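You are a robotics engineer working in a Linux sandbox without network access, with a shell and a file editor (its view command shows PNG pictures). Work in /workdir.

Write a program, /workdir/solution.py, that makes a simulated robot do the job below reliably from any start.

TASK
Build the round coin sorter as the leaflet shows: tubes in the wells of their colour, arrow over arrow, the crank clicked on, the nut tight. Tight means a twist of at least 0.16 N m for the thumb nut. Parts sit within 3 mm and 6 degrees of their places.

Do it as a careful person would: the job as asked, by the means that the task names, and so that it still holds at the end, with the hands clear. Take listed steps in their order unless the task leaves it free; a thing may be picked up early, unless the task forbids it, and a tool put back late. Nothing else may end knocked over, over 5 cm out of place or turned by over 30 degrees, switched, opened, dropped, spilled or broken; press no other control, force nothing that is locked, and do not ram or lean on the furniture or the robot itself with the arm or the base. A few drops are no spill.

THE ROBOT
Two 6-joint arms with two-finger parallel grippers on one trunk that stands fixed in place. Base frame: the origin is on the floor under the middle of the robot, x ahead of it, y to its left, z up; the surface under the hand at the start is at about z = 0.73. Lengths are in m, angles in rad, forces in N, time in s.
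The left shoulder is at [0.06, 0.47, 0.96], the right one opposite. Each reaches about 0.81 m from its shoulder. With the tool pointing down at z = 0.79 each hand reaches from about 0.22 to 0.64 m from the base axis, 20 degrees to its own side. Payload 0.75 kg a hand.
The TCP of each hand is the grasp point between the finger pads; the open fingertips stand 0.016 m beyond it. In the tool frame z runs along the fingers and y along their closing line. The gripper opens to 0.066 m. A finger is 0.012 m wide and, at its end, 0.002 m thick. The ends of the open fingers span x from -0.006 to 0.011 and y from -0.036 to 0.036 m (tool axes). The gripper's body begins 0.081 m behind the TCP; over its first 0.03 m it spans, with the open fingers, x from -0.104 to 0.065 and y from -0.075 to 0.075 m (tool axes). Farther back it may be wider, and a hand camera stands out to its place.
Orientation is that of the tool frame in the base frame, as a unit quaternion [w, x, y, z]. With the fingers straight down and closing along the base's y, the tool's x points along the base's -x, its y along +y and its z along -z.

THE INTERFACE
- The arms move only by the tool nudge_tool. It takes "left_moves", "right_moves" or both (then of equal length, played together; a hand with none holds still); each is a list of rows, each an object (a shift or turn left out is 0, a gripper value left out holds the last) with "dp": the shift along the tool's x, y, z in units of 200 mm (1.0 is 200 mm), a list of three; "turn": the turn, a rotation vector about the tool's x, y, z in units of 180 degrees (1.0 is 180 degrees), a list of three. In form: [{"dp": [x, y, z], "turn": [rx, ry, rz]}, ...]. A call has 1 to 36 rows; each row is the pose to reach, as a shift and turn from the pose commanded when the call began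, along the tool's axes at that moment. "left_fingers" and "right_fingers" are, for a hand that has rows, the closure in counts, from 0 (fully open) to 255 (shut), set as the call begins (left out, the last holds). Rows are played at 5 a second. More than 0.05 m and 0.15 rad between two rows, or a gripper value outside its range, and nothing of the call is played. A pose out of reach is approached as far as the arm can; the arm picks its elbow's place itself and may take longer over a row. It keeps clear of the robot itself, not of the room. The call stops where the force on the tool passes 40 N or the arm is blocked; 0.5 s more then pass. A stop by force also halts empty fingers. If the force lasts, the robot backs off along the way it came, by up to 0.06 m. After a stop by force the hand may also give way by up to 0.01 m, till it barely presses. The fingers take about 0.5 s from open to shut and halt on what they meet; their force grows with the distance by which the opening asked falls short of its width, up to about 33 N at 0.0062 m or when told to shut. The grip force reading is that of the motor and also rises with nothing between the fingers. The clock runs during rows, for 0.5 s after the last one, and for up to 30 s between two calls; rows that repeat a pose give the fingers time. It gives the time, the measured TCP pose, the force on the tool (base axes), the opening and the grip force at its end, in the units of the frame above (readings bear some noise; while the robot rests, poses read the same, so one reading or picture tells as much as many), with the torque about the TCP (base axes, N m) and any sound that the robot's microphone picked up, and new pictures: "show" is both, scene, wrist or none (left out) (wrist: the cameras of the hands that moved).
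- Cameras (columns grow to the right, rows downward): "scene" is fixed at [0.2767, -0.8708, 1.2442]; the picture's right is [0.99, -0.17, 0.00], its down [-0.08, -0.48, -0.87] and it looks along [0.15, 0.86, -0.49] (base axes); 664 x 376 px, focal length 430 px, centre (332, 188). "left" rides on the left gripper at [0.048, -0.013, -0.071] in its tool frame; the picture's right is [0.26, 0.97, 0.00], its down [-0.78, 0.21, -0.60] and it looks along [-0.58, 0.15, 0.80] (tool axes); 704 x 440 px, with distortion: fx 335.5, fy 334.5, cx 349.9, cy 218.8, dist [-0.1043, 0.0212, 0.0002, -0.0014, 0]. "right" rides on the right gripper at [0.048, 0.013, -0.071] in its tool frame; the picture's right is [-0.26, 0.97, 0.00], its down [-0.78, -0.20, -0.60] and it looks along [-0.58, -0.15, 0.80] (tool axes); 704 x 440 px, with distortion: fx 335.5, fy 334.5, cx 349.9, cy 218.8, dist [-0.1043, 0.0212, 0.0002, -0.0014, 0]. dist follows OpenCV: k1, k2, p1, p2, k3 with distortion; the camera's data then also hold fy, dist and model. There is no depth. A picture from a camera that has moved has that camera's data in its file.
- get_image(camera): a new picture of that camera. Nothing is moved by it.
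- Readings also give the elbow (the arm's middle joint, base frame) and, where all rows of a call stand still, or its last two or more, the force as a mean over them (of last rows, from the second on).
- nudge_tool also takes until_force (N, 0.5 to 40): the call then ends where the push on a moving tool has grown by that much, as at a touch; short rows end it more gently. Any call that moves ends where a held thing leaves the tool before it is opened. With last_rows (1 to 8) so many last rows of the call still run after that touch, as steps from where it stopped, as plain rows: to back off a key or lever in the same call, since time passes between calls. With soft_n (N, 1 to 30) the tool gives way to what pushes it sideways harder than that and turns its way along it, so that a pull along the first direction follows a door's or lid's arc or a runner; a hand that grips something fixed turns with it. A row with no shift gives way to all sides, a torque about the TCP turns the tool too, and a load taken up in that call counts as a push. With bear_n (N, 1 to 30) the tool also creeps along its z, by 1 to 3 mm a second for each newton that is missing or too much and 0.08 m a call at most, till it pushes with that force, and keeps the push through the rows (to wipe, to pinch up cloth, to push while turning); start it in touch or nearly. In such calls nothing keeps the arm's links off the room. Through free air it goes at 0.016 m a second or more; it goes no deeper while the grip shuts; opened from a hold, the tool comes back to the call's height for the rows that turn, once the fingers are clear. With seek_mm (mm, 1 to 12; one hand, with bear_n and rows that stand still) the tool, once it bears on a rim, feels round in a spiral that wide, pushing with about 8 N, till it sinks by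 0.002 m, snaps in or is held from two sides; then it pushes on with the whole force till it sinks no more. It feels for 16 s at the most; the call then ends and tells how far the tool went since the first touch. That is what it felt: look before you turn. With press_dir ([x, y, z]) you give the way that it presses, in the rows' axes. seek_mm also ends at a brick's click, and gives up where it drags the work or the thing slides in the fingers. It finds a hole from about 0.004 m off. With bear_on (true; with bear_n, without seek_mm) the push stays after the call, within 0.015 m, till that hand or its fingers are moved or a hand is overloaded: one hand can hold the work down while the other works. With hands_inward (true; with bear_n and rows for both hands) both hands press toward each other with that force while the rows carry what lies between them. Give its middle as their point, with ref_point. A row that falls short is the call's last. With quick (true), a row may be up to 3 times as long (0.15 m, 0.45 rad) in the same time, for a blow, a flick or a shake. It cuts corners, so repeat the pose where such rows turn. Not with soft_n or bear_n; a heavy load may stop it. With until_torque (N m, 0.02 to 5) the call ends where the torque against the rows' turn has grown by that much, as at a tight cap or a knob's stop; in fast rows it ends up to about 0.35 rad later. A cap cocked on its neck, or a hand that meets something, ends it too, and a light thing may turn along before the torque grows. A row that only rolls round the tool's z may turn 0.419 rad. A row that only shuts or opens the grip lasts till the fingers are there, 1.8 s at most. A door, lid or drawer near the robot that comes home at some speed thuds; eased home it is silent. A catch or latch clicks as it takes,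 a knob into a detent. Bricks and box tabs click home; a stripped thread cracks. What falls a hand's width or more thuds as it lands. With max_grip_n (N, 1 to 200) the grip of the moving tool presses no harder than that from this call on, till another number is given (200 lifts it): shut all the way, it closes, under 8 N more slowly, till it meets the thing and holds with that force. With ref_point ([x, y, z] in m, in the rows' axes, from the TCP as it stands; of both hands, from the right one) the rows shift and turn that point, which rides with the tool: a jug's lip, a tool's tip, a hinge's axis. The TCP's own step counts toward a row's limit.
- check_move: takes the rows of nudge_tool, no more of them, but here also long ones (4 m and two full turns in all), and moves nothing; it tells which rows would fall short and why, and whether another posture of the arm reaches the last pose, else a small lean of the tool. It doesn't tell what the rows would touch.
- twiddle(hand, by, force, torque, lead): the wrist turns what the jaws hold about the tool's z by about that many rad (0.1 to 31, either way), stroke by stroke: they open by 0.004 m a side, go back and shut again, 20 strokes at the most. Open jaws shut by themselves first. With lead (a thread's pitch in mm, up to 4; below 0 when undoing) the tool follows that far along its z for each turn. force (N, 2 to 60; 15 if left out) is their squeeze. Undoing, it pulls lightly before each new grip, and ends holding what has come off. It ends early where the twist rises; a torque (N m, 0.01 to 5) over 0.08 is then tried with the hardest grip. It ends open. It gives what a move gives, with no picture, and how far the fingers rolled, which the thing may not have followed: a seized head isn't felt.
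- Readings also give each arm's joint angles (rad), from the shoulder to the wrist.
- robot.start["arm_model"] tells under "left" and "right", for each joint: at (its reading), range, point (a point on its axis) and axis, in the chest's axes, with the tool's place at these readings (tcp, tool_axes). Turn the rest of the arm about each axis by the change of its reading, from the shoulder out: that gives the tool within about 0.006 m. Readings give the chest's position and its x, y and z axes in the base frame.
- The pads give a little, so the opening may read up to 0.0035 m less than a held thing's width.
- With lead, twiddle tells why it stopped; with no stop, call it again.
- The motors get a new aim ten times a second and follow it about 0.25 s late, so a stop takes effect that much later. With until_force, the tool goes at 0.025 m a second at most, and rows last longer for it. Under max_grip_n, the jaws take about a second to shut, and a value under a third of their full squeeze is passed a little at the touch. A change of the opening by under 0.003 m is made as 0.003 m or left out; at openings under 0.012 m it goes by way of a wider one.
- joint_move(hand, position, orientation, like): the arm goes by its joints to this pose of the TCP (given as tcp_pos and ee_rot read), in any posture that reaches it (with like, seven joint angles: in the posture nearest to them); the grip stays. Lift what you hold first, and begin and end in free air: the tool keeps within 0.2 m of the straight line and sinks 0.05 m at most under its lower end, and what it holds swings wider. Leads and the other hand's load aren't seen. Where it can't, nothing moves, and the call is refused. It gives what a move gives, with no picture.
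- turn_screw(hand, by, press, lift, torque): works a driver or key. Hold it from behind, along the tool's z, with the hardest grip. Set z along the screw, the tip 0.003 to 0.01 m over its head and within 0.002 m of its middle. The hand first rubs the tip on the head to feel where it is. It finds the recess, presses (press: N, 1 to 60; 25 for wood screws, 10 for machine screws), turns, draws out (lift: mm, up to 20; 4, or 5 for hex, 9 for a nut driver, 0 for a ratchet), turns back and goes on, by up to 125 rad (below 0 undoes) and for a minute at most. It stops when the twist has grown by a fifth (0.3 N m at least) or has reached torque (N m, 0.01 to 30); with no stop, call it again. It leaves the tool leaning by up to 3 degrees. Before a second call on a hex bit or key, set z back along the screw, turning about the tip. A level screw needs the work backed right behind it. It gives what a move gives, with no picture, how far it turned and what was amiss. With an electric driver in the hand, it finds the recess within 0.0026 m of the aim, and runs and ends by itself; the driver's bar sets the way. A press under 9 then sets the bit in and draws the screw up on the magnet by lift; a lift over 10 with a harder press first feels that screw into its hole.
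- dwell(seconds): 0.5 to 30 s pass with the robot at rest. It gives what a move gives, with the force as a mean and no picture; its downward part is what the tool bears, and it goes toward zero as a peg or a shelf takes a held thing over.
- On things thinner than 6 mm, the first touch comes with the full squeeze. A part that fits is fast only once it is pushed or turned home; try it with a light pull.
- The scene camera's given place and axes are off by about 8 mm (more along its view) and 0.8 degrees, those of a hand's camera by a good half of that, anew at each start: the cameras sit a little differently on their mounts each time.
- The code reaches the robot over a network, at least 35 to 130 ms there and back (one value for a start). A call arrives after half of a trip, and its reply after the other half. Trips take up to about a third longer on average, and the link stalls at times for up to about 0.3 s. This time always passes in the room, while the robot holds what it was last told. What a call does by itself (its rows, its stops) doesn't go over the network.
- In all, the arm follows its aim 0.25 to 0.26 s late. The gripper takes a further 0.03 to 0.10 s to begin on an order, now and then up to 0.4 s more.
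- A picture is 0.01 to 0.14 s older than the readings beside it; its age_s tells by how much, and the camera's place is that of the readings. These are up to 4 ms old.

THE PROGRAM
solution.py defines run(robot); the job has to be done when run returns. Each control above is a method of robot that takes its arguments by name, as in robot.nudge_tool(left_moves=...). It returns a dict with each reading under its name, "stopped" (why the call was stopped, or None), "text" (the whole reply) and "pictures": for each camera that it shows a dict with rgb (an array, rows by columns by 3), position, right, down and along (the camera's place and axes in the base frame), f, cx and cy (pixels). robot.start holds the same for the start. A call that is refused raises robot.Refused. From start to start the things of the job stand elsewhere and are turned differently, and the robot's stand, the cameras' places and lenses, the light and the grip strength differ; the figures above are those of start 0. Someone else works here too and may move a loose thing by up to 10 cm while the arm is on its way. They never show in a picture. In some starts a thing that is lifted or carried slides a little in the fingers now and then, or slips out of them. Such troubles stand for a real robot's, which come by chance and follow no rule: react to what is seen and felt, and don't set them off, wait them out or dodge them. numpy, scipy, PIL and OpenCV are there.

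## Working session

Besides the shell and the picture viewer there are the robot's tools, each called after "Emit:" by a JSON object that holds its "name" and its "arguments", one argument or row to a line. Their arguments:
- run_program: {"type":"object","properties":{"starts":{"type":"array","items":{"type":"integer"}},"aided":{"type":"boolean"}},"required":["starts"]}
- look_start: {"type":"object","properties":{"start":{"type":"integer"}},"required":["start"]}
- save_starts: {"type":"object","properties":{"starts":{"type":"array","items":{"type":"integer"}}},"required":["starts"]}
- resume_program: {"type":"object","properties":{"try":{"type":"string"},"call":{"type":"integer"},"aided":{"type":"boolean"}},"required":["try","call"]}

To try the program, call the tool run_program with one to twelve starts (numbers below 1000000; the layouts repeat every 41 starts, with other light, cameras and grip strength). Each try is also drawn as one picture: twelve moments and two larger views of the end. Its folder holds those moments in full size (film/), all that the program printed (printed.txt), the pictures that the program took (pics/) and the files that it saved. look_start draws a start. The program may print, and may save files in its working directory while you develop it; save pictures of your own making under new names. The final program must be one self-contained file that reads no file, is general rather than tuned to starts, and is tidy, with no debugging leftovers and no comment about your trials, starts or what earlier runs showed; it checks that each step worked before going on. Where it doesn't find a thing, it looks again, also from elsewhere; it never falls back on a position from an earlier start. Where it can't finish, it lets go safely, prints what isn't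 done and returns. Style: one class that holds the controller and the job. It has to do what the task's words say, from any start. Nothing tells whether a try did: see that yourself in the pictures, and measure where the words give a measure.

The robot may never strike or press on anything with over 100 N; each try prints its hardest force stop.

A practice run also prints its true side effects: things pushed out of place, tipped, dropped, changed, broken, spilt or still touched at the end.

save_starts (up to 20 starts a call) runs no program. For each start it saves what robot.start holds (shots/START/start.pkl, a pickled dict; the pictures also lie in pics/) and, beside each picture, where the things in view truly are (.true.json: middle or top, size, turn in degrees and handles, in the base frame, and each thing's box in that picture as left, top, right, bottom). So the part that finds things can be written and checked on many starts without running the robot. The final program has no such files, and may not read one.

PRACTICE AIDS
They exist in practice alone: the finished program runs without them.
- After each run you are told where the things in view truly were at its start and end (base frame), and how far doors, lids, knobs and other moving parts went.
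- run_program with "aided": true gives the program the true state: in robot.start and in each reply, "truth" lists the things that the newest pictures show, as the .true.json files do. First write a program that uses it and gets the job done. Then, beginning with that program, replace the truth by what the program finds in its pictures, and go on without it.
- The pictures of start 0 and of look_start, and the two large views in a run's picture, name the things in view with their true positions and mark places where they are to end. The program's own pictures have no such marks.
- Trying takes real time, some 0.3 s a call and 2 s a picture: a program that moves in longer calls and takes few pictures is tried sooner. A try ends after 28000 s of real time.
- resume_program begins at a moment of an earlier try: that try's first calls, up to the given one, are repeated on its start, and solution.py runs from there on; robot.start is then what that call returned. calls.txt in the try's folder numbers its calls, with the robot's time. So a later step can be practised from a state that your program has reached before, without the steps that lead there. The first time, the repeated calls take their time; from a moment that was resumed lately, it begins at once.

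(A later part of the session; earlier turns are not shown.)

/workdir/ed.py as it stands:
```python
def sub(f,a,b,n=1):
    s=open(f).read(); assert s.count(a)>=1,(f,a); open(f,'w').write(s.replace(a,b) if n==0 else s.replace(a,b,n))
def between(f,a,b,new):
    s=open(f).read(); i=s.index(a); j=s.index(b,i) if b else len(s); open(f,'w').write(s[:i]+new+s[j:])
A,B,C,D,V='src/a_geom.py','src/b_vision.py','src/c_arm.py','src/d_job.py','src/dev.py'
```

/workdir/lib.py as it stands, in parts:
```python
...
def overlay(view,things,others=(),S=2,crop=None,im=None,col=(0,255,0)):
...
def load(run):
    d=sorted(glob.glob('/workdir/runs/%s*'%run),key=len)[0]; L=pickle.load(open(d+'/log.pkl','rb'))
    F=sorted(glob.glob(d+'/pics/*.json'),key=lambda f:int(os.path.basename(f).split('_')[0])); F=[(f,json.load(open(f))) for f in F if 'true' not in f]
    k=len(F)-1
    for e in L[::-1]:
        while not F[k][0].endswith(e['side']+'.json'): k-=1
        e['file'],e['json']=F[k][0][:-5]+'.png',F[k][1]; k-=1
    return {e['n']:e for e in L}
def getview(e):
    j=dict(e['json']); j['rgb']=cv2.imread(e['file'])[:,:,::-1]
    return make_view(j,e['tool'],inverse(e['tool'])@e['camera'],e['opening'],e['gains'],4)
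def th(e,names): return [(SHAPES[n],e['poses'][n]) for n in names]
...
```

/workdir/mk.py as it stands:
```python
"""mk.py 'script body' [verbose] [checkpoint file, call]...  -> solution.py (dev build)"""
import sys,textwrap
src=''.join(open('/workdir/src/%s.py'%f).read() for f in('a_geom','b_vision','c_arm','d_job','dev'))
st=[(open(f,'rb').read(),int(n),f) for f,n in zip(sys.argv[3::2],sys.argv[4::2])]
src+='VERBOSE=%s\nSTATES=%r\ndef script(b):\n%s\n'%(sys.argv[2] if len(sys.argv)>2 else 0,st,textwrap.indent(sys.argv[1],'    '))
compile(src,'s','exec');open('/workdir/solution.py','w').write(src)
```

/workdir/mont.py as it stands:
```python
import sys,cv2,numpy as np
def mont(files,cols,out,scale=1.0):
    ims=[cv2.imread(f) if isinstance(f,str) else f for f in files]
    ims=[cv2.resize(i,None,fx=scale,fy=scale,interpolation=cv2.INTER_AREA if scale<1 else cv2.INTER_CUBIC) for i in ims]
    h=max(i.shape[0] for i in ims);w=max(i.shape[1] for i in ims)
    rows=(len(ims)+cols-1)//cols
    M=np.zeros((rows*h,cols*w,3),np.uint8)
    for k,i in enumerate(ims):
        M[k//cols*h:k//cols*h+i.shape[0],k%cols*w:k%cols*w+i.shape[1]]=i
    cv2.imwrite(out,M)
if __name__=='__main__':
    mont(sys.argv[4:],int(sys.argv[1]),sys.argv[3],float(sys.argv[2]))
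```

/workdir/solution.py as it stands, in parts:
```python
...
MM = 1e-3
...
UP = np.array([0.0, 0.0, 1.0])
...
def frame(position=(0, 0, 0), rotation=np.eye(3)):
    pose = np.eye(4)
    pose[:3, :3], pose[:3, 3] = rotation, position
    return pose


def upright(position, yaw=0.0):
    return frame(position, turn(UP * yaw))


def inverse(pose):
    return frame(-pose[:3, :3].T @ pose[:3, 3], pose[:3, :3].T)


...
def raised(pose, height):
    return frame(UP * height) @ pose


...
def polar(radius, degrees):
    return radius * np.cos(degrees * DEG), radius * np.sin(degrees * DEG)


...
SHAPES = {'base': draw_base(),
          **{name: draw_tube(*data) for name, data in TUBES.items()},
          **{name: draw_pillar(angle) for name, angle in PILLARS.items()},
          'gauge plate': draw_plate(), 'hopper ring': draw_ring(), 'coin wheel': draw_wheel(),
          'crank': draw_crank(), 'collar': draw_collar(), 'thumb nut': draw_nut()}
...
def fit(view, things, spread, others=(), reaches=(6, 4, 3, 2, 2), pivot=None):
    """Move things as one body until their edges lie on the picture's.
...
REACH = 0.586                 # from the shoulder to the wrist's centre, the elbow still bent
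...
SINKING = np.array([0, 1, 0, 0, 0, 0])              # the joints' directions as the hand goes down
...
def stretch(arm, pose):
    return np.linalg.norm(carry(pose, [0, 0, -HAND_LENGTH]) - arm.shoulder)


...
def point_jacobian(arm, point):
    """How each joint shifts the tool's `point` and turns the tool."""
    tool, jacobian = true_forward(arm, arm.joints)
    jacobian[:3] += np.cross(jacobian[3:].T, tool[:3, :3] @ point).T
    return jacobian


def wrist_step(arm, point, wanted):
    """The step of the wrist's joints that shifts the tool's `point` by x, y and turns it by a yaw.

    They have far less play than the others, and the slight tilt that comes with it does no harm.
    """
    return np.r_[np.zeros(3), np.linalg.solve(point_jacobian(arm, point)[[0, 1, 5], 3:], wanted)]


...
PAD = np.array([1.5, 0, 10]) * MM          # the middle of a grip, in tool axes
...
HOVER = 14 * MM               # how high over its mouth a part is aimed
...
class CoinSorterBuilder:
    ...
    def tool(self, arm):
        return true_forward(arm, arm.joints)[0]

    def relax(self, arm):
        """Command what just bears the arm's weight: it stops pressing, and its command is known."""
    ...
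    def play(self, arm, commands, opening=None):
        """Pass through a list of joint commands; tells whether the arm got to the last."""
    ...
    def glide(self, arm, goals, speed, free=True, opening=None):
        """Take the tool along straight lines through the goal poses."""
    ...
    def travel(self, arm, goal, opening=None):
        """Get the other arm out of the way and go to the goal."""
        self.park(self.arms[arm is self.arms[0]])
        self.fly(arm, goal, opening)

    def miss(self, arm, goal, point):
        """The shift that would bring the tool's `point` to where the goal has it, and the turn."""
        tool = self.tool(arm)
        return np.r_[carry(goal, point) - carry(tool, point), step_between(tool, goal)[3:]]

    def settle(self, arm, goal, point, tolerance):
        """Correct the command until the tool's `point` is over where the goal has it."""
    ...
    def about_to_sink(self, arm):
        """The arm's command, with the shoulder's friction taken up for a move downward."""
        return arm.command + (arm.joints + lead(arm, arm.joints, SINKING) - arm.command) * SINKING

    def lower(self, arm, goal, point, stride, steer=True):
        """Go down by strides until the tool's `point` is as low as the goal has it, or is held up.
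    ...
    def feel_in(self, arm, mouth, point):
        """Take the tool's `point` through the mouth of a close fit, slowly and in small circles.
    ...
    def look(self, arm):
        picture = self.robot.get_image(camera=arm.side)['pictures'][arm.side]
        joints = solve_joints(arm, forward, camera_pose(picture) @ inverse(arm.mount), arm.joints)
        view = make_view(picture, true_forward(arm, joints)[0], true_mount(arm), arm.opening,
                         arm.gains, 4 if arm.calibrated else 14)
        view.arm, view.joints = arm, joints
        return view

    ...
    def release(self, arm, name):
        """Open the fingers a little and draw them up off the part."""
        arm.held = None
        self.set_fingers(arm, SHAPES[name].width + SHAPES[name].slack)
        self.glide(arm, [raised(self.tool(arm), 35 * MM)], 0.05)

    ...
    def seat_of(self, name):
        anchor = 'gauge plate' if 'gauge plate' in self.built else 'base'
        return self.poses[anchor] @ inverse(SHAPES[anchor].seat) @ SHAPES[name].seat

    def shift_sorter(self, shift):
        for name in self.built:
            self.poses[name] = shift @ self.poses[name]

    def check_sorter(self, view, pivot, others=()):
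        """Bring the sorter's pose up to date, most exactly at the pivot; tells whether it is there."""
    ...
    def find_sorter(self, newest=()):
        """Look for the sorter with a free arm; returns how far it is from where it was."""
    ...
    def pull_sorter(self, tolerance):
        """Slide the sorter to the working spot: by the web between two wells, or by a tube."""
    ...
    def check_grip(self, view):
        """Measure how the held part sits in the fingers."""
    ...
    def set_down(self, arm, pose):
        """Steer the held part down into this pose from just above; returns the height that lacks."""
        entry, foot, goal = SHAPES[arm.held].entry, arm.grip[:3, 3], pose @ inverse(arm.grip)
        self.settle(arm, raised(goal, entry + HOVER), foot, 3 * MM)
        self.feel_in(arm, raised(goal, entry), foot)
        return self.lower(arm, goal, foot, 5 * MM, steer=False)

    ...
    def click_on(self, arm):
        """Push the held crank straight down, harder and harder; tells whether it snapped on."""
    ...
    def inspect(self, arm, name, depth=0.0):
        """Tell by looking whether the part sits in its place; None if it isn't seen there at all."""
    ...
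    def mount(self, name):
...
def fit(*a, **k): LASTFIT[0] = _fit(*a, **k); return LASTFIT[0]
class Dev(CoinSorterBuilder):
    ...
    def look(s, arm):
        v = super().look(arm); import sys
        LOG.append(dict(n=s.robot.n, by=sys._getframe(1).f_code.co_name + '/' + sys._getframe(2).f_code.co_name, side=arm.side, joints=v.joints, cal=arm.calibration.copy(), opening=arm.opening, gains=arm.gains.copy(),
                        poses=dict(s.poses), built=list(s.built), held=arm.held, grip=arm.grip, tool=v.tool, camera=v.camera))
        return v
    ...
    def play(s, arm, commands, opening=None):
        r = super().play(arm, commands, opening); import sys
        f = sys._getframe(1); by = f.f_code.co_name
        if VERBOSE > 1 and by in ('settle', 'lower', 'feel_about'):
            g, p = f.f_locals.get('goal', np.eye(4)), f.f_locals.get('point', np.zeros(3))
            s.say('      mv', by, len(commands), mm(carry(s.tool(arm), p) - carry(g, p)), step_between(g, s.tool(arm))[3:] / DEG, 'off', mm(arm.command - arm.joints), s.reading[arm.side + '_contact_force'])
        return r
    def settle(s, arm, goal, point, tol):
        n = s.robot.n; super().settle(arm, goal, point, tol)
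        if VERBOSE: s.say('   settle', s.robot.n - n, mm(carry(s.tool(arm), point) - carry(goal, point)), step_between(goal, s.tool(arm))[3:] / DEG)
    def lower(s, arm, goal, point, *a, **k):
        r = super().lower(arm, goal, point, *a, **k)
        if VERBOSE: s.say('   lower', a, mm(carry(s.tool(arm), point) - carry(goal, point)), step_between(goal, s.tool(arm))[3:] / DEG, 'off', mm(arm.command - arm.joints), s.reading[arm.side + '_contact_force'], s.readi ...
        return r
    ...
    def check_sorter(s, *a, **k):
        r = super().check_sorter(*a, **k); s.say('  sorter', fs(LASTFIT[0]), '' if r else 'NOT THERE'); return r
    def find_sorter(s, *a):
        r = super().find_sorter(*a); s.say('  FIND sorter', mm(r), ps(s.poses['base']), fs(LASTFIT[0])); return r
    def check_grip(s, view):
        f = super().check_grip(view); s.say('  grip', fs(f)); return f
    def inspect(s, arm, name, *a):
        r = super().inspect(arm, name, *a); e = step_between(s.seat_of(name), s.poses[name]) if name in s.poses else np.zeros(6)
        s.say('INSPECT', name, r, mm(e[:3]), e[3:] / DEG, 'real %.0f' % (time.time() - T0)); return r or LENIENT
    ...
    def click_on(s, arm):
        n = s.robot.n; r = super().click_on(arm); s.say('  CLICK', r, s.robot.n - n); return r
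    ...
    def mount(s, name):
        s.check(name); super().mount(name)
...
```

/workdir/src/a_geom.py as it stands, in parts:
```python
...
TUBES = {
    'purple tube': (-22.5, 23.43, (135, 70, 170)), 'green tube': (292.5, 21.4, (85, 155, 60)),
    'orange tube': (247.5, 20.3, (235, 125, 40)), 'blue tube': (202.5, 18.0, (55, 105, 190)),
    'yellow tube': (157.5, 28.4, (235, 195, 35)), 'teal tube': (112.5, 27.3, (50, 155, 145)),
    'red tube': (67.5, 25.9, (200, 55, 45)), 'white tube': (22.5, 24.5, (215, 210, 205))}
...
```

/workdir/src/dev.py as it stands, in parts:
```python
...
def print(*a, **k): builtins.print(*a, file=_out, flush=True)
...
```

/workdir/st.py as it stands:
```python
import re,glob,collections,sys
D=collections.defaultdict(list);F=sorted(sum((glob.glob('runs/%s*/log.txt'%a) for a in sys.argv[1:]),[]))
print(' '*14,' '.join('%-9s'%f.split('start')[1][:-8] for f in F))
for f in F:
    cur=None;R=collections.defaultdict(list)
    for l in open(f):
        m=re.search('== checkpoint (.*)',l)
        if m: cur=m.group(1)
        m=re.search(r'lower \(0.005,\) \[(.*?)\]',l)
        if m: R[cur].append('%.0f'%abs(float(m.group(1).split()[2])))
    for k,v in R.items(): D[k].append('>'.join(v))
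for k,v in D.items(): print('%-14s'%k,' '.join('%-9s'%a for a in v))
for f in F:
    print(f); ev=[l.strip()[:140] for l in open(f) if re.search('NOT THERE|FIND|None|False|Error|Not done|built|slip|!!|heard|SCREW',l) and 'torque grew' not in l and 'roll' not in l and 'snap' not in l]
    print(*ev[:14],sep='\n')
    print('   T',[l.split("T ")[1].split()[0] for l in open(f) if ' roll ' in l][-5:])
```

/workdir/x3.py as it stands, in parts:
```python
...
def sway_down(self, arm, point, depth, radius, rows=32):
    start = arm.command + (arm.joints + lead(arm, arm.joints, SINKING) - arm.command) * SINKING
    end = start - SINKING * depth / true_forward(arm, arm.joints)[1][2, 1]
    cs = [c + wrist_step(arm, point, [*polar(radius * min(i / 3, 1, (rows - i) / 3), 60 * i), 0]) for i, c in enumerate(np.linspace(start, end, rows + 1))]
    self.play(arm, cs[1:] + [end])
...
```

Emit:
{"name": "run_program", "arguments": {
  "starts": [14,17,18,19]
}}

```text
start 14: the program ran to its end; ended at 1077 s after 584 calls; force stops 9, the hardest at 48 N; side effects: none; picture: runs/027_start14/film.png
truly, at the start (base frame, m): round coin sorter base middle [0.439, -0.033, 0.741], turned -83.0 degrees; five pence tube middle [0.4, 0.328, 0.771], turned -90.0 degrees; one penny tube middle [0.32, 0.394, 0.771], turned -90.0 degrees; twenty pence tube middle [0.4, 0.196, 0.771], turned -90.0 degrees; one pound tube middle [0.32, 0.262, 0.771], turned -90.0 degrees; ten pence tube middle [0.4, 0.394, 0.771], turned -90.0 degrees; two pence tube middle [0.32, 0.328, 0.771], turned -90.0 degrees; fifty pence tube middle [0.32, 0.196, 0.771], turned -90.0 degrees; two pound tube middle [0.4, 0.262, 0.771], turned -90.0 degrees; pillar middle [0.505, 0.25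, 0.78], turned -90.0 degrees; pillar middle [0.57, 0.25, 0.78], turned -90.0 degrees; pillar middle [0.505, 0.19, 0.78], turned -90.0 degrees; pillar middle [0.57, 0.19, 0.78], turned -90.0 degrees; gauge plate middle [0.506, -0.276, 0.766], turned -90.0 degrees; hopper ring middle [0.331, -0.377, 0.746], turned -90.0 degrees; coin wheel middle [0.54, 0.357, 0.747], turned -90.0 degrees
truly, at the end (base frame, m): round coin sorter base middle [0.346, 0.012, 0.741], turned -94.0 degrees; five pence tube middle [0.298, -0.004, 0.773], turned -93.0 degrees; one penny tube middle [0.325, -0.035, 0.773], turned -93.0 degrees; twenty pence tube middle [0.365, -0.036, 0.773], turned -94.0 degrees; one pound tube middle [0.394, -0.011, 0.773], turned -92.0 degrees; ten pence tube middle [0.397, 0.029, 0.773], turned -92.0 degrees; two pence tube middle [0.371, 0.059, 0.773], turned -94.0 degrees; fifty pence tube middle [0.331, 0.062, 0.773], turned -94.0 degrees; two pound tube middle [0.301, 0.035, 0.773], turned -91.0 degrees; pillar middle [0.406, -0.054, 0.784], turned -97.0 degrees; pillar middle [0.282, -0.046, 0.784], turned -98.0 degrees; pillar middle [0.414, 0.07, 0.784], turned -96.0 degrees; pillar middle [0.29, 0.078, 0.784], turned -98.0 degrees; gauge plate middle [0.521, -0.416, 0.773], turned -120.0 degrees; hopper ring middle [0.528, -0.42, 0.757], turned -120.0 degrees; coin wheel middle [0.529, -0.422, 0.759], turned -120.0 degrees
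FAILED RuntimeError('the sorter was not found')
real 1316 s built 18

start 17: the program ran to its end; ended at 159 s after 71 calls; force stops 0; side effects: none; picture: runs/027_start17/film.png
truly, at the start (base frame, m): round coin sorter base middle [0.407, -0.073, 0.741], turned -89.0 degrees; five pence tube middle [0.35, 0.278, 0.771], turned -90.0 degrees; one penny tube middle [0.27, 0.344, 0.771], turned -90.0 degrees; twenty pence tube middle [0.35, 0.146, 0.771], turned -90.0 degrees; one pound tube middle [0.27, 0.212, 0.771], turned -90.0 degrees; ten pence tube middle [0.35, 0.344, 0.771], turned -90.0 degrees; two pence tube middle [0.27, 0.278, 0.771], turned -90.0 degrees; fifty pence tube middle [0.27, 0.146, 0.771], turned -90.0 degrees; two pound tube middle [0.35, 0.212, 0.771], turned -90.0 degrees; pillar middle [0.455, 0.2, 0.78], turned -90.0 degrees; pillar middle [0.52, 0.2, 0.78], turned -90.0 degrees; pillar middle [0.455, 0.14, 0.78], turned -90.0 degrees; pillar middle [0.52, 0.14, 0.78], turned -90.0 degrees; gauge plate middle [0.474, -0.296, 0.766], turned -90.0 degrees; hopper ring middle [0.301, -0.399, 0.746], turned -90.0 degrees; coin wheel middle [0.49, 0.307, 0.747], turned -90.0 degrees
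truly, at the end (base frame, m): round coin sorter base middle [0.328, -0.011, 0.741], turned -94.0 degrees; five pence tube middle [0.35, 0.278, 0.771], turned -90.0 degrees; one penny tube middle [0.27, 0.344, 0.771], turned -90.0 degrees; twenty pence tube middle [0.35, 0.146, 0.771], turned -90.0 degrees; one pound tube middle [0.27, 0.212, 0.771], turned -90.0 degrees; ten pence tube middle [0.35, 0.344, 0.771], turned -90.0 degrees; two pence tube middle [0.27, 0.278, 0.771], turned -90.0 degrees; fifty pence tube middle [0.27, 0.146, 0.771], turned -90.0 degrees; two pound tube middle [0.35, 0.212, 0.771], turned -90.0 degrees; pillar middle [0.455, 0.2, 0.78], turned -90.0 degrees; pillar middle [0.52, 0.2, 0.78], turned -90.0 degrees; pillar middle [0.455, 0.14, 0.78], turned -90.0 degrees; pillar middle [0.52, 0.14, 0.78], turned -90.0 degrees; gauge plate middle [0.474, -0.296, 0.766], turned -90.0 degrees; hopper ring middle [0.301, -0.399, 0.746], turned -90.0 degrees; coin wheel middle [0.49, 0.307, 0.747], turned -90.0 degrees
FAILED RuntimeError('the right arm was stopped on its way')
real 175 s built 1

start 18: the program ran to its end; ended at 1104 s after 569 calls; force stops 0; side effects: none; picture: runs/027_start18/film.png
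truly, at the start (base frame, m): round coin sorter base middle [0.506, -0.041, 0.741], turned -94.0 degrees; five pence tube middle [0.45, 0.328, 0.771], turned -90.0 degrees; one penny tube middle [0.37, 0.394, 0.771], turned -90.0 degrees; twenty pence tube middle [0.45, 0.196, 0.771], turned -90.0 degrees; one pound tube middle [0.37, 0.262, 0.771], turned -90.0 degrees; ten pence tube middle [0.45, 0.394, 0.771], turned -90.0 degrees; two pence tube middle [0.37, 0.328, 0.771], turned -90.0 degrees; fifty pence tube middle [0.37, 0.196, 0.771], turned -90.0 degrees; two pound tube middle [0.45, 0.262, 0.771], turned -90.0 degrees; pillar middle [0.555, 0.25, 0.78], turned -90.0 degrees; pillar middle [0.62, 0.25, 0.78], turned -90.0 degrees; pillar middle [0.555, 0.19, 0.78], turned -90.0 degrees; pillar middle [0.62, 0.19, 0.78], turned -90.0 degrees; gauge plate middle [0.568, -0.25, 0.766], turned -91.0 degrees; hopper ring middle [0.393, -0.35, 0.746], turned -91.0 degrees; coin wheel middle [0.59, 0.357, 0.747], turned -90.0 degrees
truly, at the end (base frame, m): round coin sorter base middle [0.408, 0.032, 0.741], turned -98.0 degrees; five pence tube middle [0.359, 0.019, 0.773], turned -98.0 degrees; one penny tube middle [0.384, -0.013, 0.773], turned -97.0 degrees; twenty pence tube middle [0.423, -0.019, 0.773], turned -98.0 degrees; one pound tube middle [0.454, 0.005, 0.773], turned -96.0 degrees; ten pence tube middle [0.46, 0.045, 0.773], turned -99.0 degrees; two pence tube middle [0.436, 0.077, 0.773], turned -98.0 degrees; fifty pence tube middle [0.397, 0.083, 0.773], turned -100.0 degrees; two pound tube middle [0.365, 0.058, 0.773], turned -98.0 degrees; pillar middle [0.462, -0.038, 0.784], turned -86.0 degrees; pillar middle [0.34, -0.022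, 0.784], turned -131.0 degrees; pillar middle [0.48, 0.084, 0.784], turned -84.0 degrees; pillar middle [0.357, 0.102, 0.784], turned -86.0 degrees; gauge plate middle [0.402, 0.034, 0.848], turned -98.0 degrees; hopper ring middle [0.41, 0.032, 0.832], turned -98.0 degrees; coin wheel middle [0.41, 0.032, 0.833], turned -96.0 degrees
real 1330 s built 19

start 19: the program ran to its end; ended at 1114 s after 627 calls; force stops 0; side effects: none; picture: runs/027_start19/film.png
truly, at the start (base frame, m): round coin sorter base middle [0.47, 0.001, 0.741], turned -91.0 degrees; five pence tube middle [0.4, 0.378, 0.771], turned -90.0 degrees; one penny tube middle [0.32, 0.444, 0.771], turned -90.0 degrees; twenty pence tube middle [0.4, 0.246, 0.771], turned -90.0 degrees; one pound tube middle [0.32, 0.312, 0.771], turned -90.0 degrees; ten pence tube middle [0.4, 0.444, 0.771], turned -90.0 degrees; two pence tube middle [0.32, 0.378, 0.771], turned -90.0 degrees; fifty pence tube middle [0.32, 0.246, 0.771], turned -90.0 degrees; two pound tube middle [0.4, 0.312, 0.771], turned -90.0 degrees; pillar middle [0.505, 0.3, 0.78], turned -90.0 degrees; pillar middle [0.57, 0.3, 0.78], turned -90.0 degrees; pillar middle [0.505, 0.24, 0.78], turned -90.0 degrees; pillar middle [0.57, 0.24, 0.78], turned -90.0 degrees; gauge plate middle [0.515, -0.225, 0.766], turned -93.0 degrees; hopper ring middle [0.336, -0.318, 0.746], turned -93.0 degrees; coin wheel middle [0.54, 0.407, 0.747], turned -90.0 degrees
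truly, at the end (base frame, m): round coin sorter base middle [0.349, 0.014, 0.741], turned -90.0 degrees; five pence tube middle [0.303, -0.005, 0.773], turned -88.0 degrees; one penny tube middle [0.332, -0.034, 0.773], turned -90.0 degrees; twenty pence tube middle [0.371, -0.033, 0.773], turned -86.0 degrees; one pound tube middle [0.399, -0.006, 0.773], turned -88.0 degrees; ten pence tube middle [0.399, 0.035, 0.773], turned -90.0 degrees; two pence tube middle [0.371, 0.063, 0.773], turned -90.0 degrees; fifty pence tube middle [0.331, 0.063, 0.773], turned -90.0 degrees; two pound tube middle [0.303, 0.034, 0.773], turned -87.0 degrees; pillar middle [0.413, -0.048, 0.784], turned -93.0 degrees; pillar middle [0.288, -0.048, 0.784], turned -92.0 degrees; pillar middle [0.413, 0.077, 0.784], turned -93.0 degrees; pillar middle [0.288, 0.076, 0.784], turned -94.0 degrees; gauge plate middle [0.552, -0.319, 0.772], turned -89.0 degrees; hopper ring middle [0.559, -0.318, 0.756], turned -89.0 degrees; coin wheel middle [0.561, -0.319, 0.757], turned -90.0 degrees
FAILED RuntimeError('the sorter was not found')
real 1332 s built 18
```

```bash
cd /workdir && python3 st.py 027
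```

```text
               14        17        18        19       
purple tube    0         0         1        
green tube     0         1         1        
orange tube    0         1         0        
blue tube      0         0         0        
yellow tube    10>0      0         0        
teal tube      0         0         1        
red tube       10>0      0         0        
white tube     0         0         0        
first pillar   1         1         0        
second pillar  0         12>1      0        
third pillar   0         0         0        
fourth pillar  10>0      1         13>0     
gauge plate    0>1       1         4>0      
hopper ring    0         1         5>0      
coin wheel     1         0         1        
crank          1         18>1      0        
collar         1         0         1        
thumb nut      0>41      0         0>40     
runs/027_start14/log.txt
[50 110]   FIND sorter 8.7 [348.1  12.3 751.8] y-4.0 l0.0 n644 s0.96 d[-1.3 -8.2 -0.2] r[ 0.  -0.1 -0.6]
[404 741]   sorter n40 s0.38 d[-0.6  0.6  0.4] r[ 0.   0.  -0.3] NOT THERE
[408 751]   FIND sorter 0.2 [348.2  11.4 752.4] y-4.0 l0.0 n1335 s0.38 d[-4.6 -0.8 -3.9] r[-0.3  0.3 -4. ]
[535 987]   sorter n512 s0.35 d[-1.2 -1.8 -0.2] r[-0.2 -0.1  0.3] NOT THERE
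r = super().find_sorter(*a); s.say('  FIND sorter', mm(r), ps(s.poses['base']), fs(LASTFIT[0])); return r
raise RuntimeError('the sorter was not found')
RuntimeError: the sorter was not found
Not done: the sorter was not found. Parts not in place: thumb nut.
!! stopped 562 stopped in row 6 (right hand): the force on the tool passed its limit at 40 N (the readings are from after the stop); the com
!! stopped 564 stopped in row 6 (right hand): the force on the tool passed its limit at 40 N (the readings are from after the stop); the com
!! stopped 566 stopped in row 6 (right hand): the force on the tool passed its limit at 47 N (the readings are from after the stop); the com
!! stopped 568 stopped in row 6 (right hand): the force on the tool passed its limit at 42 N (the readings are from after the stop); the com
!! stopped 570 stopped in row 6 (right hand): the force on the tool passed its limit at 48 N (the readings are from after the stop); the com
!! stopped 572 stopped in row 6 (right hand): the force on the tool passed its limit at 41 N (the readings are from after the stop); the com
   T []
runs/027_start17/log.txt
[41 92]   sorter n585 s0.07 d[-0.4  1.7 -0.2] r[ 0.  -0.   1.3] NOT THERE
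[43 94]   FIND sorter 24.2 [395.2 -62.8 752.3] y1.2 l0.0 n582 s0.21 d[1.7 0.2 0.6] r[0.2 0.  0.7]
[60 123]   FIND sorter 16.0 [315.1  -2.9 751.1] y-3.2 l0.0 n618 s0.20 d[-0.7 -1.3  3.3] r[0.1 0.  0.1]
raise RuntimeError(f'the {arm.side} arm was stopped on its way')
RuntimeError: the right arm was stopped on its way
Not done: the right arm was stopped on its way. Parts not in place: purple tube, green tube, orange tube, blue tube, yellow tube, teal tube,
   T []
runs/027_start18/log.txt
[55 117]   FIND sorter 5.4 [409.1  35.1 752.3] y-7.8 l0.0 n644 s0.18 d[ 0.9 -1.8 -0. ] r[-0.   0.1  1.9]
[444 819]   sorter n278 s0.27 d[ 0.6  0.3 -0.1] r[ 0.   0.1 -0.5] NOT THERE
[448 830]   FIND sorter 1.0 [408.2  37.4 753.5] y-7.5 l0.0 n1065 s0.17 d[-0.3  0.6  3. ] r[ 0.1 -0.5 -0.1]
[566 1096]   SCREW True
The coin sorter is built and its nut is tight.
   T ['0.01', '0.08', '0.19', '0.25', '0.29']
runs/027_start19/log.txt
[52 108]   FIND sorter 9.5 [348.6  14.8 753. ] y0.3 l0.0 n623 s0.21 d[-1.2  0.8  3.4] r[0.1 0.1 0.9]
[456 805]   sorter n237 s0.25 d[-0.4  0.6 -0.6] r[ 0.  -0.   0.2] NOT THERE
[460 815]   FIND sorter 1.5 [348.4  15.4 751.4] y-0.3 l0.0 n1231 s0.25 d[ 0.2 -3.7  1. ] r[-0.2 -0.   1.8]
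[567 1001]   spot thumb nut None
[591 1040]   sorter n493 s0.23 d[-0.9 -0.7  0.5] r[-0.   0.2 -0.9] NOT THERE
r = super().find_sorter(*a); s.say('  FIND sorter', mm(r), ps(s.poses['base']), fs(LASTFIT[0])); return r
raise RuntimeError('the sorter was not found')
RuntimeError: the sorter was not found
Not done: the sorter was not found. Parts not in place: thumb nut.
   T []
```

```bash
cd /workdir && for s in 14 19; do sed -n '/checkpoint thumb/,/Traceback/p' runs/027_start$s/log.txt | sed 's/off \[[^]]*\]//' | cut -c1-130 | grep -v "settle 0" | head -30; done; sed -n '/FIND sorter 16/,/Traceback/p' runs/027_start17/log.txt | cut -c1-200 | head; grep -A12 Traceback runs/027_start17/log.txt | grep "line"
```

```text
[521 956] == checkpoint thumb nut
[521 956]   plan thumb nut right yaw 45 tilt 0 stretch 0.452 0.575
[523 962]   spot thumb nut [ 507.3 -418.   733. ] y-30.6 l0.0 [-1.7 -1.1 -1.3]
[523 962]   plan thumb nut right yaw 45 tilt 0 stretch 0.450 0.575
[526 966]    lower (0.015,) [-0.5 -0.4  0.7] [-0.1 -0.1 -0. ]  [1.7, 1.3, 5.0] 0.0389
[527 968]   grasp thumb nut True 26.3 27.4
[530 976]   grip n61 s0.87 d[-0.2 -0.8  0.4] r[ 0.5  0.3 -0.4]
[530 976]   sorter n574 s0.60 d[-0.7  0.2 -0.1] r[-0.2 -0.  -0.1] 
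[531 977]    settle 1 [-0.4 -1.2 -6.2] [-1.1  0.3 -0.1]
[533 979]    lower (0.004,) [ 0.4  0.1 -3. ] [-0.9  0.1  0.1]  [-0.3, -1.8, 1.9] 0.0263
[534 987]    lower (0.005,) [-2.1 -1.6  0.5] [-1.8  1.1  0. ]  [-8.3, -14.4, -2.0] 0.0263
[535 987]   grip n61 s0.98 d[-0.2 -0.   0.2] r[-0.4 -1.8  0.1]
[535 987]   sorter n512 s0.35 d[-1.2 -1.8 -0.2] r[-0.2 -0.1  0.3] NOT THERE
Traceback (most recent call last):
[565 996] == checkpoint thumb nut
[565 996]   plan thumb nut right yaw 45 tilt 4 stretch 0.452 0.564
[567 1001]   spot thumb nut None 
[569 1004]   spot thumb nut [ 551.9 -309.6  735.2] y2.0 l0.0 
[569 1004]   plan thumb nut right yaw 45 tilt 4 stretch 0.505 0.564
[571 1008]   spot thumb nut [ 553.1 -309.2  734.1] y2.9 l0.0 [ 1.2  0.4 -1.1]
[571 1008]   plan thumb nut right yaw 45 tilt 4 stretch 0.506 0.564
[576 1014]    settle 4 [-1.1 -0.4  1.7] [0.  0.6 0.1]
[579 1018]    lower (0.015,) [1.6 0.6 0.1] [-0.1 -0.   0. ]  [-1.0, -0.4, 3.8] 0.0389
[581 1020]    settle 2 [-0.6  0.6 -1.7] [-0.2  0.6 -0.1]
[582 1021]   grasp thumb nut True 26.2 27.4
[585 1028]   grip n59 s0.88 d[-0.7 -0.2  0.7] r[ 0.2 -0.1  1.3]
[585 1028]   sorter n563 s0.69 d[0.1 0.5 0.2] r[-0.2  0.2  0. ] 
[587 1030]    settle 2 [ 0.  -0.4 -3.4] [-0.3  0.2 -0.1]
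[589 1032]    lower (0.004,) [ 0.1 -0.1 -0.4] [-0.4  0.2  0. ]  [1.1, 2.6, 3.6] 0.0262
[590 1040]    lower (0.005,) [-2.5 -2.3 -0.3] [-1.4  1.   0.4]  [-9.1, -15.9, -2.6] 0.0262
[591 1040]   grip n60 s0.97 d[ 0.  -0.1 -0.1] r[ 0.3 -2.2 -0.5]
[591 1040]   sorter n493 s0.23 d[-0.9 -0.7  0.5] r[-0.   0.2 -0.9] NOT THERE
Traceback (most recent call last):
[60 123]   FIND sorter 16.0 [315.1  -2.9 751.1] y-3.2 l0.0 n618 s0.20 d[-0.7 -1.3  3.3] r[0.1 0.  0.1]
[62 128]   base right [315.   -2.4 751.3] y-3.2 l0.2
[64 135]   base right [317.8  -3.6 750.7] y-3.0 l0.3
[66 143]   base right [315.7  -3.6 750.8] y-3.1 l0.6
Traceback (most recent call last):
  File "solution.py", line 1461, in build
  File "solution.py", line 1333, in build
  File "solution.py", line 1330, in prepare
  File "solution.py", line 1432, in calibrate
```

```bash
cd /workdir && cat > t7.py <<'E'
from lib import *
ims=[]
for run,n in ('027_start19',585),('027_start19',591),('027_start19',594):
    L=load(run); n=min(k for k in L if k>=n); e=L[n]; v=getview(e); print(n,e['by'])
    things=th(e,[b for b in e['built'] if b not in TUBES])
    ims.append(overlay(v,things,th(e,TUBES),S=1.5)[0:660,200:850])
cv2.imwrite('v/m.png',np.hstack(ims))
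E
python3 t7.py; sed -n 1,200p runs/027_start17/calls.txt | sed -n 60,72p | cut -c1-200
```

```text
585 sorter_is_there/insert
591 sorter_is_there/insert
595 look_at/find_sorter
60 123.5 s get_image
61 127.5 s nudge_tool
62 127.5 s get_image
63 135.1 s nudge_tool
64 135.2 s get_image
65 142.6 s nudge_tool
66 142.6 s get_image
67 150.9 s nudge_tool
68 151.8 s joint_move
69 153.8 s nudge_tool
70 154.7 s joint_move
71 159.1 s nudge_tool
```

View /workdir/v/m.png

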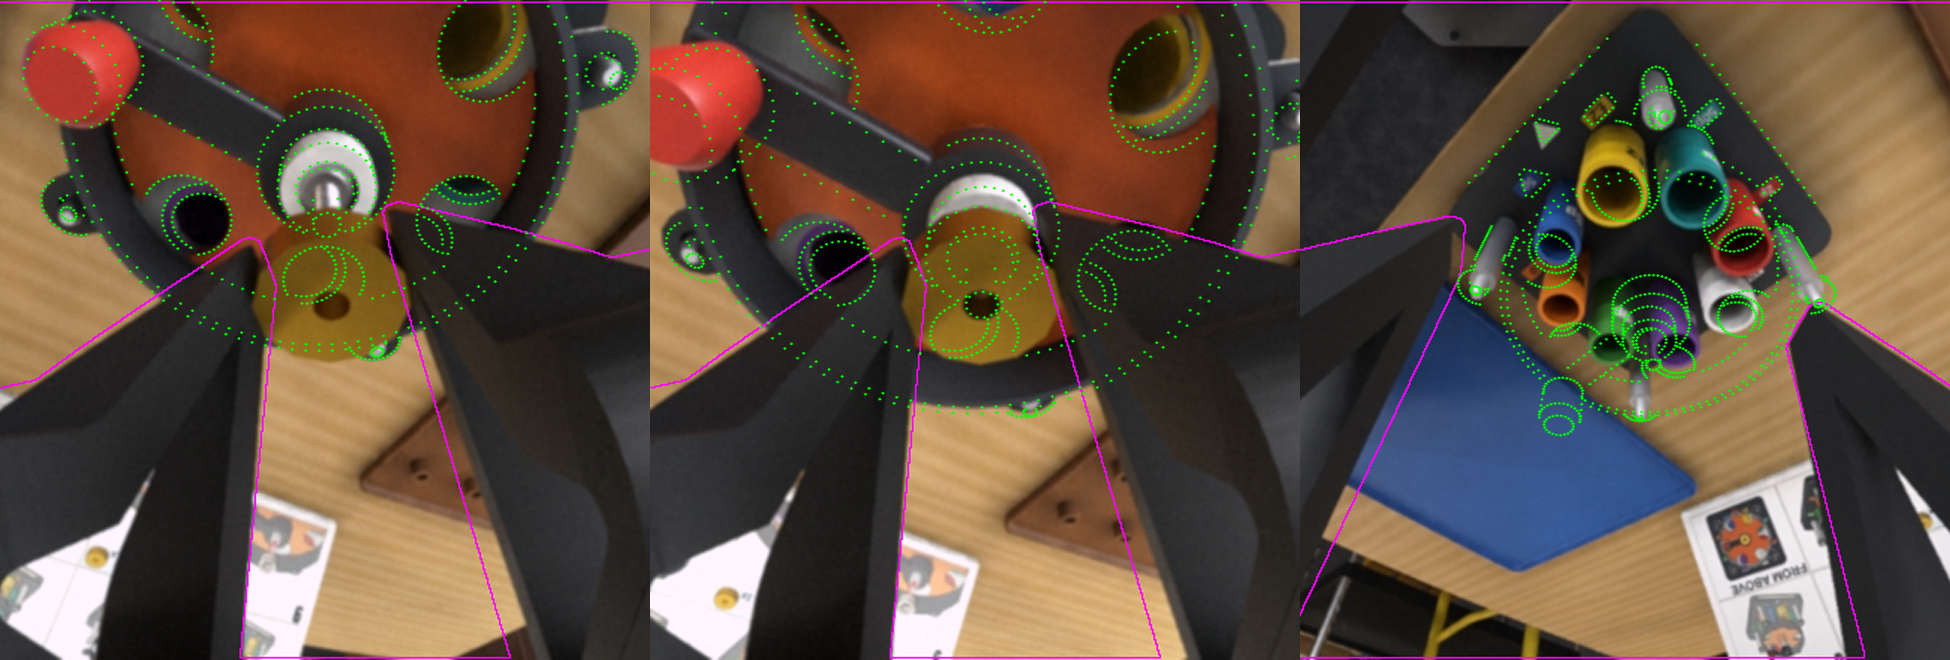

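```bash
cd /workdir && python3 - <<'E'
from ed import *
between(D,"    def feel_in(","    def set_fingers",'''    def sway_down(self, arm, point, depth):
        """Take the tool's `point` down slowly and in small circles, so that it finds a close fit.

        Only the shoulder goes down: the other joints would push aside what lands on the rim.
        """
        start, whole = self.about_to_sink(arm), -SINKING * depth / point_jacobian(arm, point)[2, 1]
        commands = []
        for share in np.linspace(0, 1, 35)[1:]:
            x, y = polar(2.5 * MM * min(10 * share, 1, 10 - 10 * share), 6 * 360 * share)
            commands.append(start + share * whole + wrist_step(arm, point, [x, y, 0]))
        self.play(arm, commands + commands[-1:])

    def is_borne(self, arm):
        """Press down lightly; tells whether something holds the tool up."""
        before, resting = self.tool(arm)[2, 3], self.about_to_sink(arm)
        self.play(arm, [resting - SINKING * 9 * MM / point_jacobian(arm, PAD)[2, 1]] * 3)
        sunk = before - self.tool(arm)[2, 3]
        self.relax(arm)
        return sunk < 5 * MM

''')
between(D,"    def set_down(","    def click_on(",'''    def set_down(self, arm, pose):
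        """Steer the held part down into this pose from just above; returns the height that lacks."""
        entry, foot, goal = SHAPES[arm.held].entry, arm.grip[:3, 3], pose @ inverse(arm.grip)
        above = raised(goal, entry + 1.5 * MM)
        if arm.held in TUBES:
            sinking = point_jacobian(arm, foot)[:3] @ SINKING
            above = frame(sinking / sinking[2] * 3 * MM) @ raised(goal, entry)
        self.settle(arm, raised(goal, entry + HOVER), foot, 3 * MM)
        self.lower(arm, above, foot, 4 * MM)
        self.settle(arm, above, foot, 0.9 * MM)
        if arm.held in TUBES:
            self.sway_down(arm, foot, 6.5 * MM - self.miss(arm, above, foot)[2])
        return self.lower(arm, goal, foot, 5 * MM, steer=False)

    def insert(self, arm, name):
        """Bring the held part over its place, aim it by the camera and lower it home."""
        form, hidden = SHAPES[name], False

        def hovering():
            return raised(self.seat_of(name), form.entry + HOVER) @ inverse(arm.grip)

        def sorter_is_there():
            view = self.look(arm)
            self.check_grip(view)
            mouth = self.seat_of(name)[:3, 3] + UP * form.entry
            return self.check_sorter(view, mouth, [(form, view.tool @ arm.grip)])

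        for attempt in range(10):
            self.travel(arm, hovering())
            if not sorter_is_there() and not hidden:
                hidden = self.find_sorter() < 4 * MM
                if stretch(arm, hovering()) > REACH:
                    self.pull_sorter(12 * MM)
                continue
            home = self.set_down(arm, self.seat_of(name)) < min(3.5 + 0.7 * attempt, 7) * MM
            if home and (sorter_is_there() or self.is_borne(arm)):
                self.poses[name] = self.tool(arm) @ arm.grip
                return
            hidden = False
            self.glide(arm, [hovering()], 0.03, free=False)
        raise RuntimeError(f'the {name} does not go into its place')

''')
between(D,"        found = fit(view, self.things(self.built, covered), spread,","        return found.share > 0.38",'''        for reaches in ((6, 4, 3, 2, 2), (14, 10, 7, 5, 3, 2, 2)):
            found = fit(view, self.things(self.built, covered), spread, [*others, *self.things(covered)],
                        reaches, pivot)
            if found.share > 0.45:
                break
        if found.seen > 60 and found.share > 0.45:
            self.shift_sorter(upright(pivot + found.step[:3], found.step[5]) @ frame(-pivot))
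''')
between(D,"        fast = name != 'crank' or self.click_on(arm)","    def mount(",'''        clicked = name == 'crank' and self.click_on(arm)
        self.release(arm, name)
        seated = self.inspect(arm, name)
        # A crank that has clicked and a nut on its thread would lift what is under them: they stay.
        return {'crank': clicked, 'thumb nut': seated is not None}.get(name, seated)

''')
E
python3 mk.py "b.relax(b.arms[0]); b.look_at(b.arms[0], b.poses['base'][:3,3], 0.17, -70); print(b.reading['text'])" 2 runs/027_start17/ck_end.pkl 66; sed -i 's/^def script(b):/def script(b):\n    b.arms[0].command = None; b.say(b.arms[0].joints * 100); import atexit\n    _f = Dev.nudge\n    def nudge(s, arm, steps, command, **o):\n        r = _f(s, arm, steps, command, **o); print(len(steps), command * 100, arm.joints * 100, s.reading["text"][:300]); return r\n    Dev.nudge = nudge/' solution.py
```

```text
(no output)
```

Emit:
{"name": "resume_program", "arguments": {
  "try": "027_start17",
  "call": 66
}}

```text
start 17: the program ran to its end; ended at 151 s after 3 calls; force stops 0; side effects: none; picture: runs/028_start17/film.png
truly, at the start (base frame, m): round coin sorter base middle [0.407, -0.073, 0.741], turned -89.0 degrees; five pence tube middle [0.35, 0.278, 0.771], turned -90.0 degrees; one penny tube middle [0.27, 0.344, 0.771], turned -90.0 degrees; twenty pence tube middle [0.35, 0.146, 0.771], turned -90.0 degrees; one pound tube middle [0.27, 0.212, 0.771], turned -90.0 degrees; ten pence tube middle [0.35, 0.344, 0.771], turned -90.0 degrees; two pence tube middle [0.27, 0.278, 0.771], turned -90.0 degrees; fifty pence tube middle [0.27, 0.146, 0.771], turned -90.0 degrees; two pound tube middle [0.35, 0.212, 0.771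], turned -90.0 degrees; pillar middle [0.455, 0.2, 0.78], turned -90.0 degrees; pillar middle [0.52, 0.2, 0.78], turned -90.0 degrees; pillar middle [0.455, 0.14, 0.78], turned -90.0 degrees; pillar middle [0.52, 0.14, 0.78], turned -90.0 degrees; gauge plate middle [0.474, -0.296, 0.766], turned -90.0 degrees; hopper ring middle [0.301, -0.399, 0.746], turned -90.0 degrees; coin wheel middle [0.49, 0.307, 0.747], turned -90.0 degrees
truly, at the end (base frame, m): round coin sorter base middle [0.328, -0.011, 0.741], turned -94.0 degrees; five pence tube middle [0.35, 0.278, 0.771], turned -90.0 degrees; one penny tube middle [0.27, 0.344, 0.771], turned -90.0 degrees; twenty pence tube middle [0.35, 0.146, 0.771], turned -90.0 degrees; one pound tube middle [0.27, 0.212, 0.771], turned -90.0 degrees; ten pence tube middle [0.35, 0.344, 0.771], turned -90.0 degrees; two pence tube middle [0.27, 0.278, 0.771], turned -90.0 degrees; fifty pence tube middle [0.27, 0.146, 0.771], turned -90.0 degrees; two pound tube middle [0.35, 0.212, 0.771], turned -90.0 degrees; pillar middle [0.455, 0.2, 0.78], turned -90.0 degrees; pillar middle [0.52, 0.2, 0.78], turned -90.0 degrees; pillar middle [0.455, 0.14, 0.78], turned -90.0 degrees; pillar middle [0.52, 0.14, 0.78], turned -90.0 degrees; gauge plate middle [0.474, -0.296, 0.766], turned -90.0 degrees; hopper ring middle [0.301, -0.399, 0.746], turned -90.0 degrees; coin wheel middle [0.49, 0.307, 0.747], turned -90.0 degrees
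real 7 s built 1
```

```bash
cd /workdir && cut -c1-260 runs/028_start17/log.txt | head -30
```

```text
resumed runs/027_start17/ck_end.pkl
[66 143] [ 103.7   69.3  127.1   -5.6  114.  -125.7]
36 [111.2  75.8 114.5  -5.6 118.9 125.3] [111.   76.4 114.2  -5.8 119.5 125.1] t: 151.3
left_tcp_pos: [0.3225, 0.3963, 1.0009]
left_ee_rot: [-0.016, 0.104, 0.994, -0.009]
left_contact_force: [-0.8, 0.2, 0.3]
left_wrist_torque: [0.01, -0.01, 0.04]
left_opening: 0.0659
left_grasp_force: 0.1
left_joint angles: [0.257, -0.244, 0.0, 2.033, 0.023, 1.382, 0.042]
left_elbow: [0.046, 0
[68 151]       mv r 27 dq [  71   68 -120    2   49 2508] miss [ 0.2  2.8 -6.3 -1.9  4.8 -1.7] xyz [0.5 0.4 0.3] F [2.0, 2.2, 4.8]
t: 151.3
left_tcp_pos: [0.3225, 0.3963, 1.0009]
left_ee_rot: [-0.016, 0.104, 0.994, -0.009]
left_contact_force: [-0.8, 0.2, 0.3]
left_wrist_torque: [0.01, -0.01, 0.04]
left_opening: 0.0659
left_grasp_force: 0.1
left_joint angles: [0.257, -0.244, 0.0, 2.033, 0.023, 1.382, 0.042]
left_elbow: [0.046, 0.4741, 1.2659]
right_tcp_pos: [0.3106, 0.0106, 0.8373]
right_ee_rot: [0.033, 0.061, 0.998, 0.008]
right_contact_force: [2.0, 2.2, 4.8]
right_wrist_torque: [-0.35, 0.06, 0.03]
right_opening: 0.0657
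right_grasp_force: 0.1
right_joint angles: [1.11, 0.763, 0.0, 1.145, -0.058, 1.194, 1.251]
right_elbow: [0.171, -0.2459, 1.1359]
right joints allow a turn about the tool's z of: [1.745, -4.189]
```

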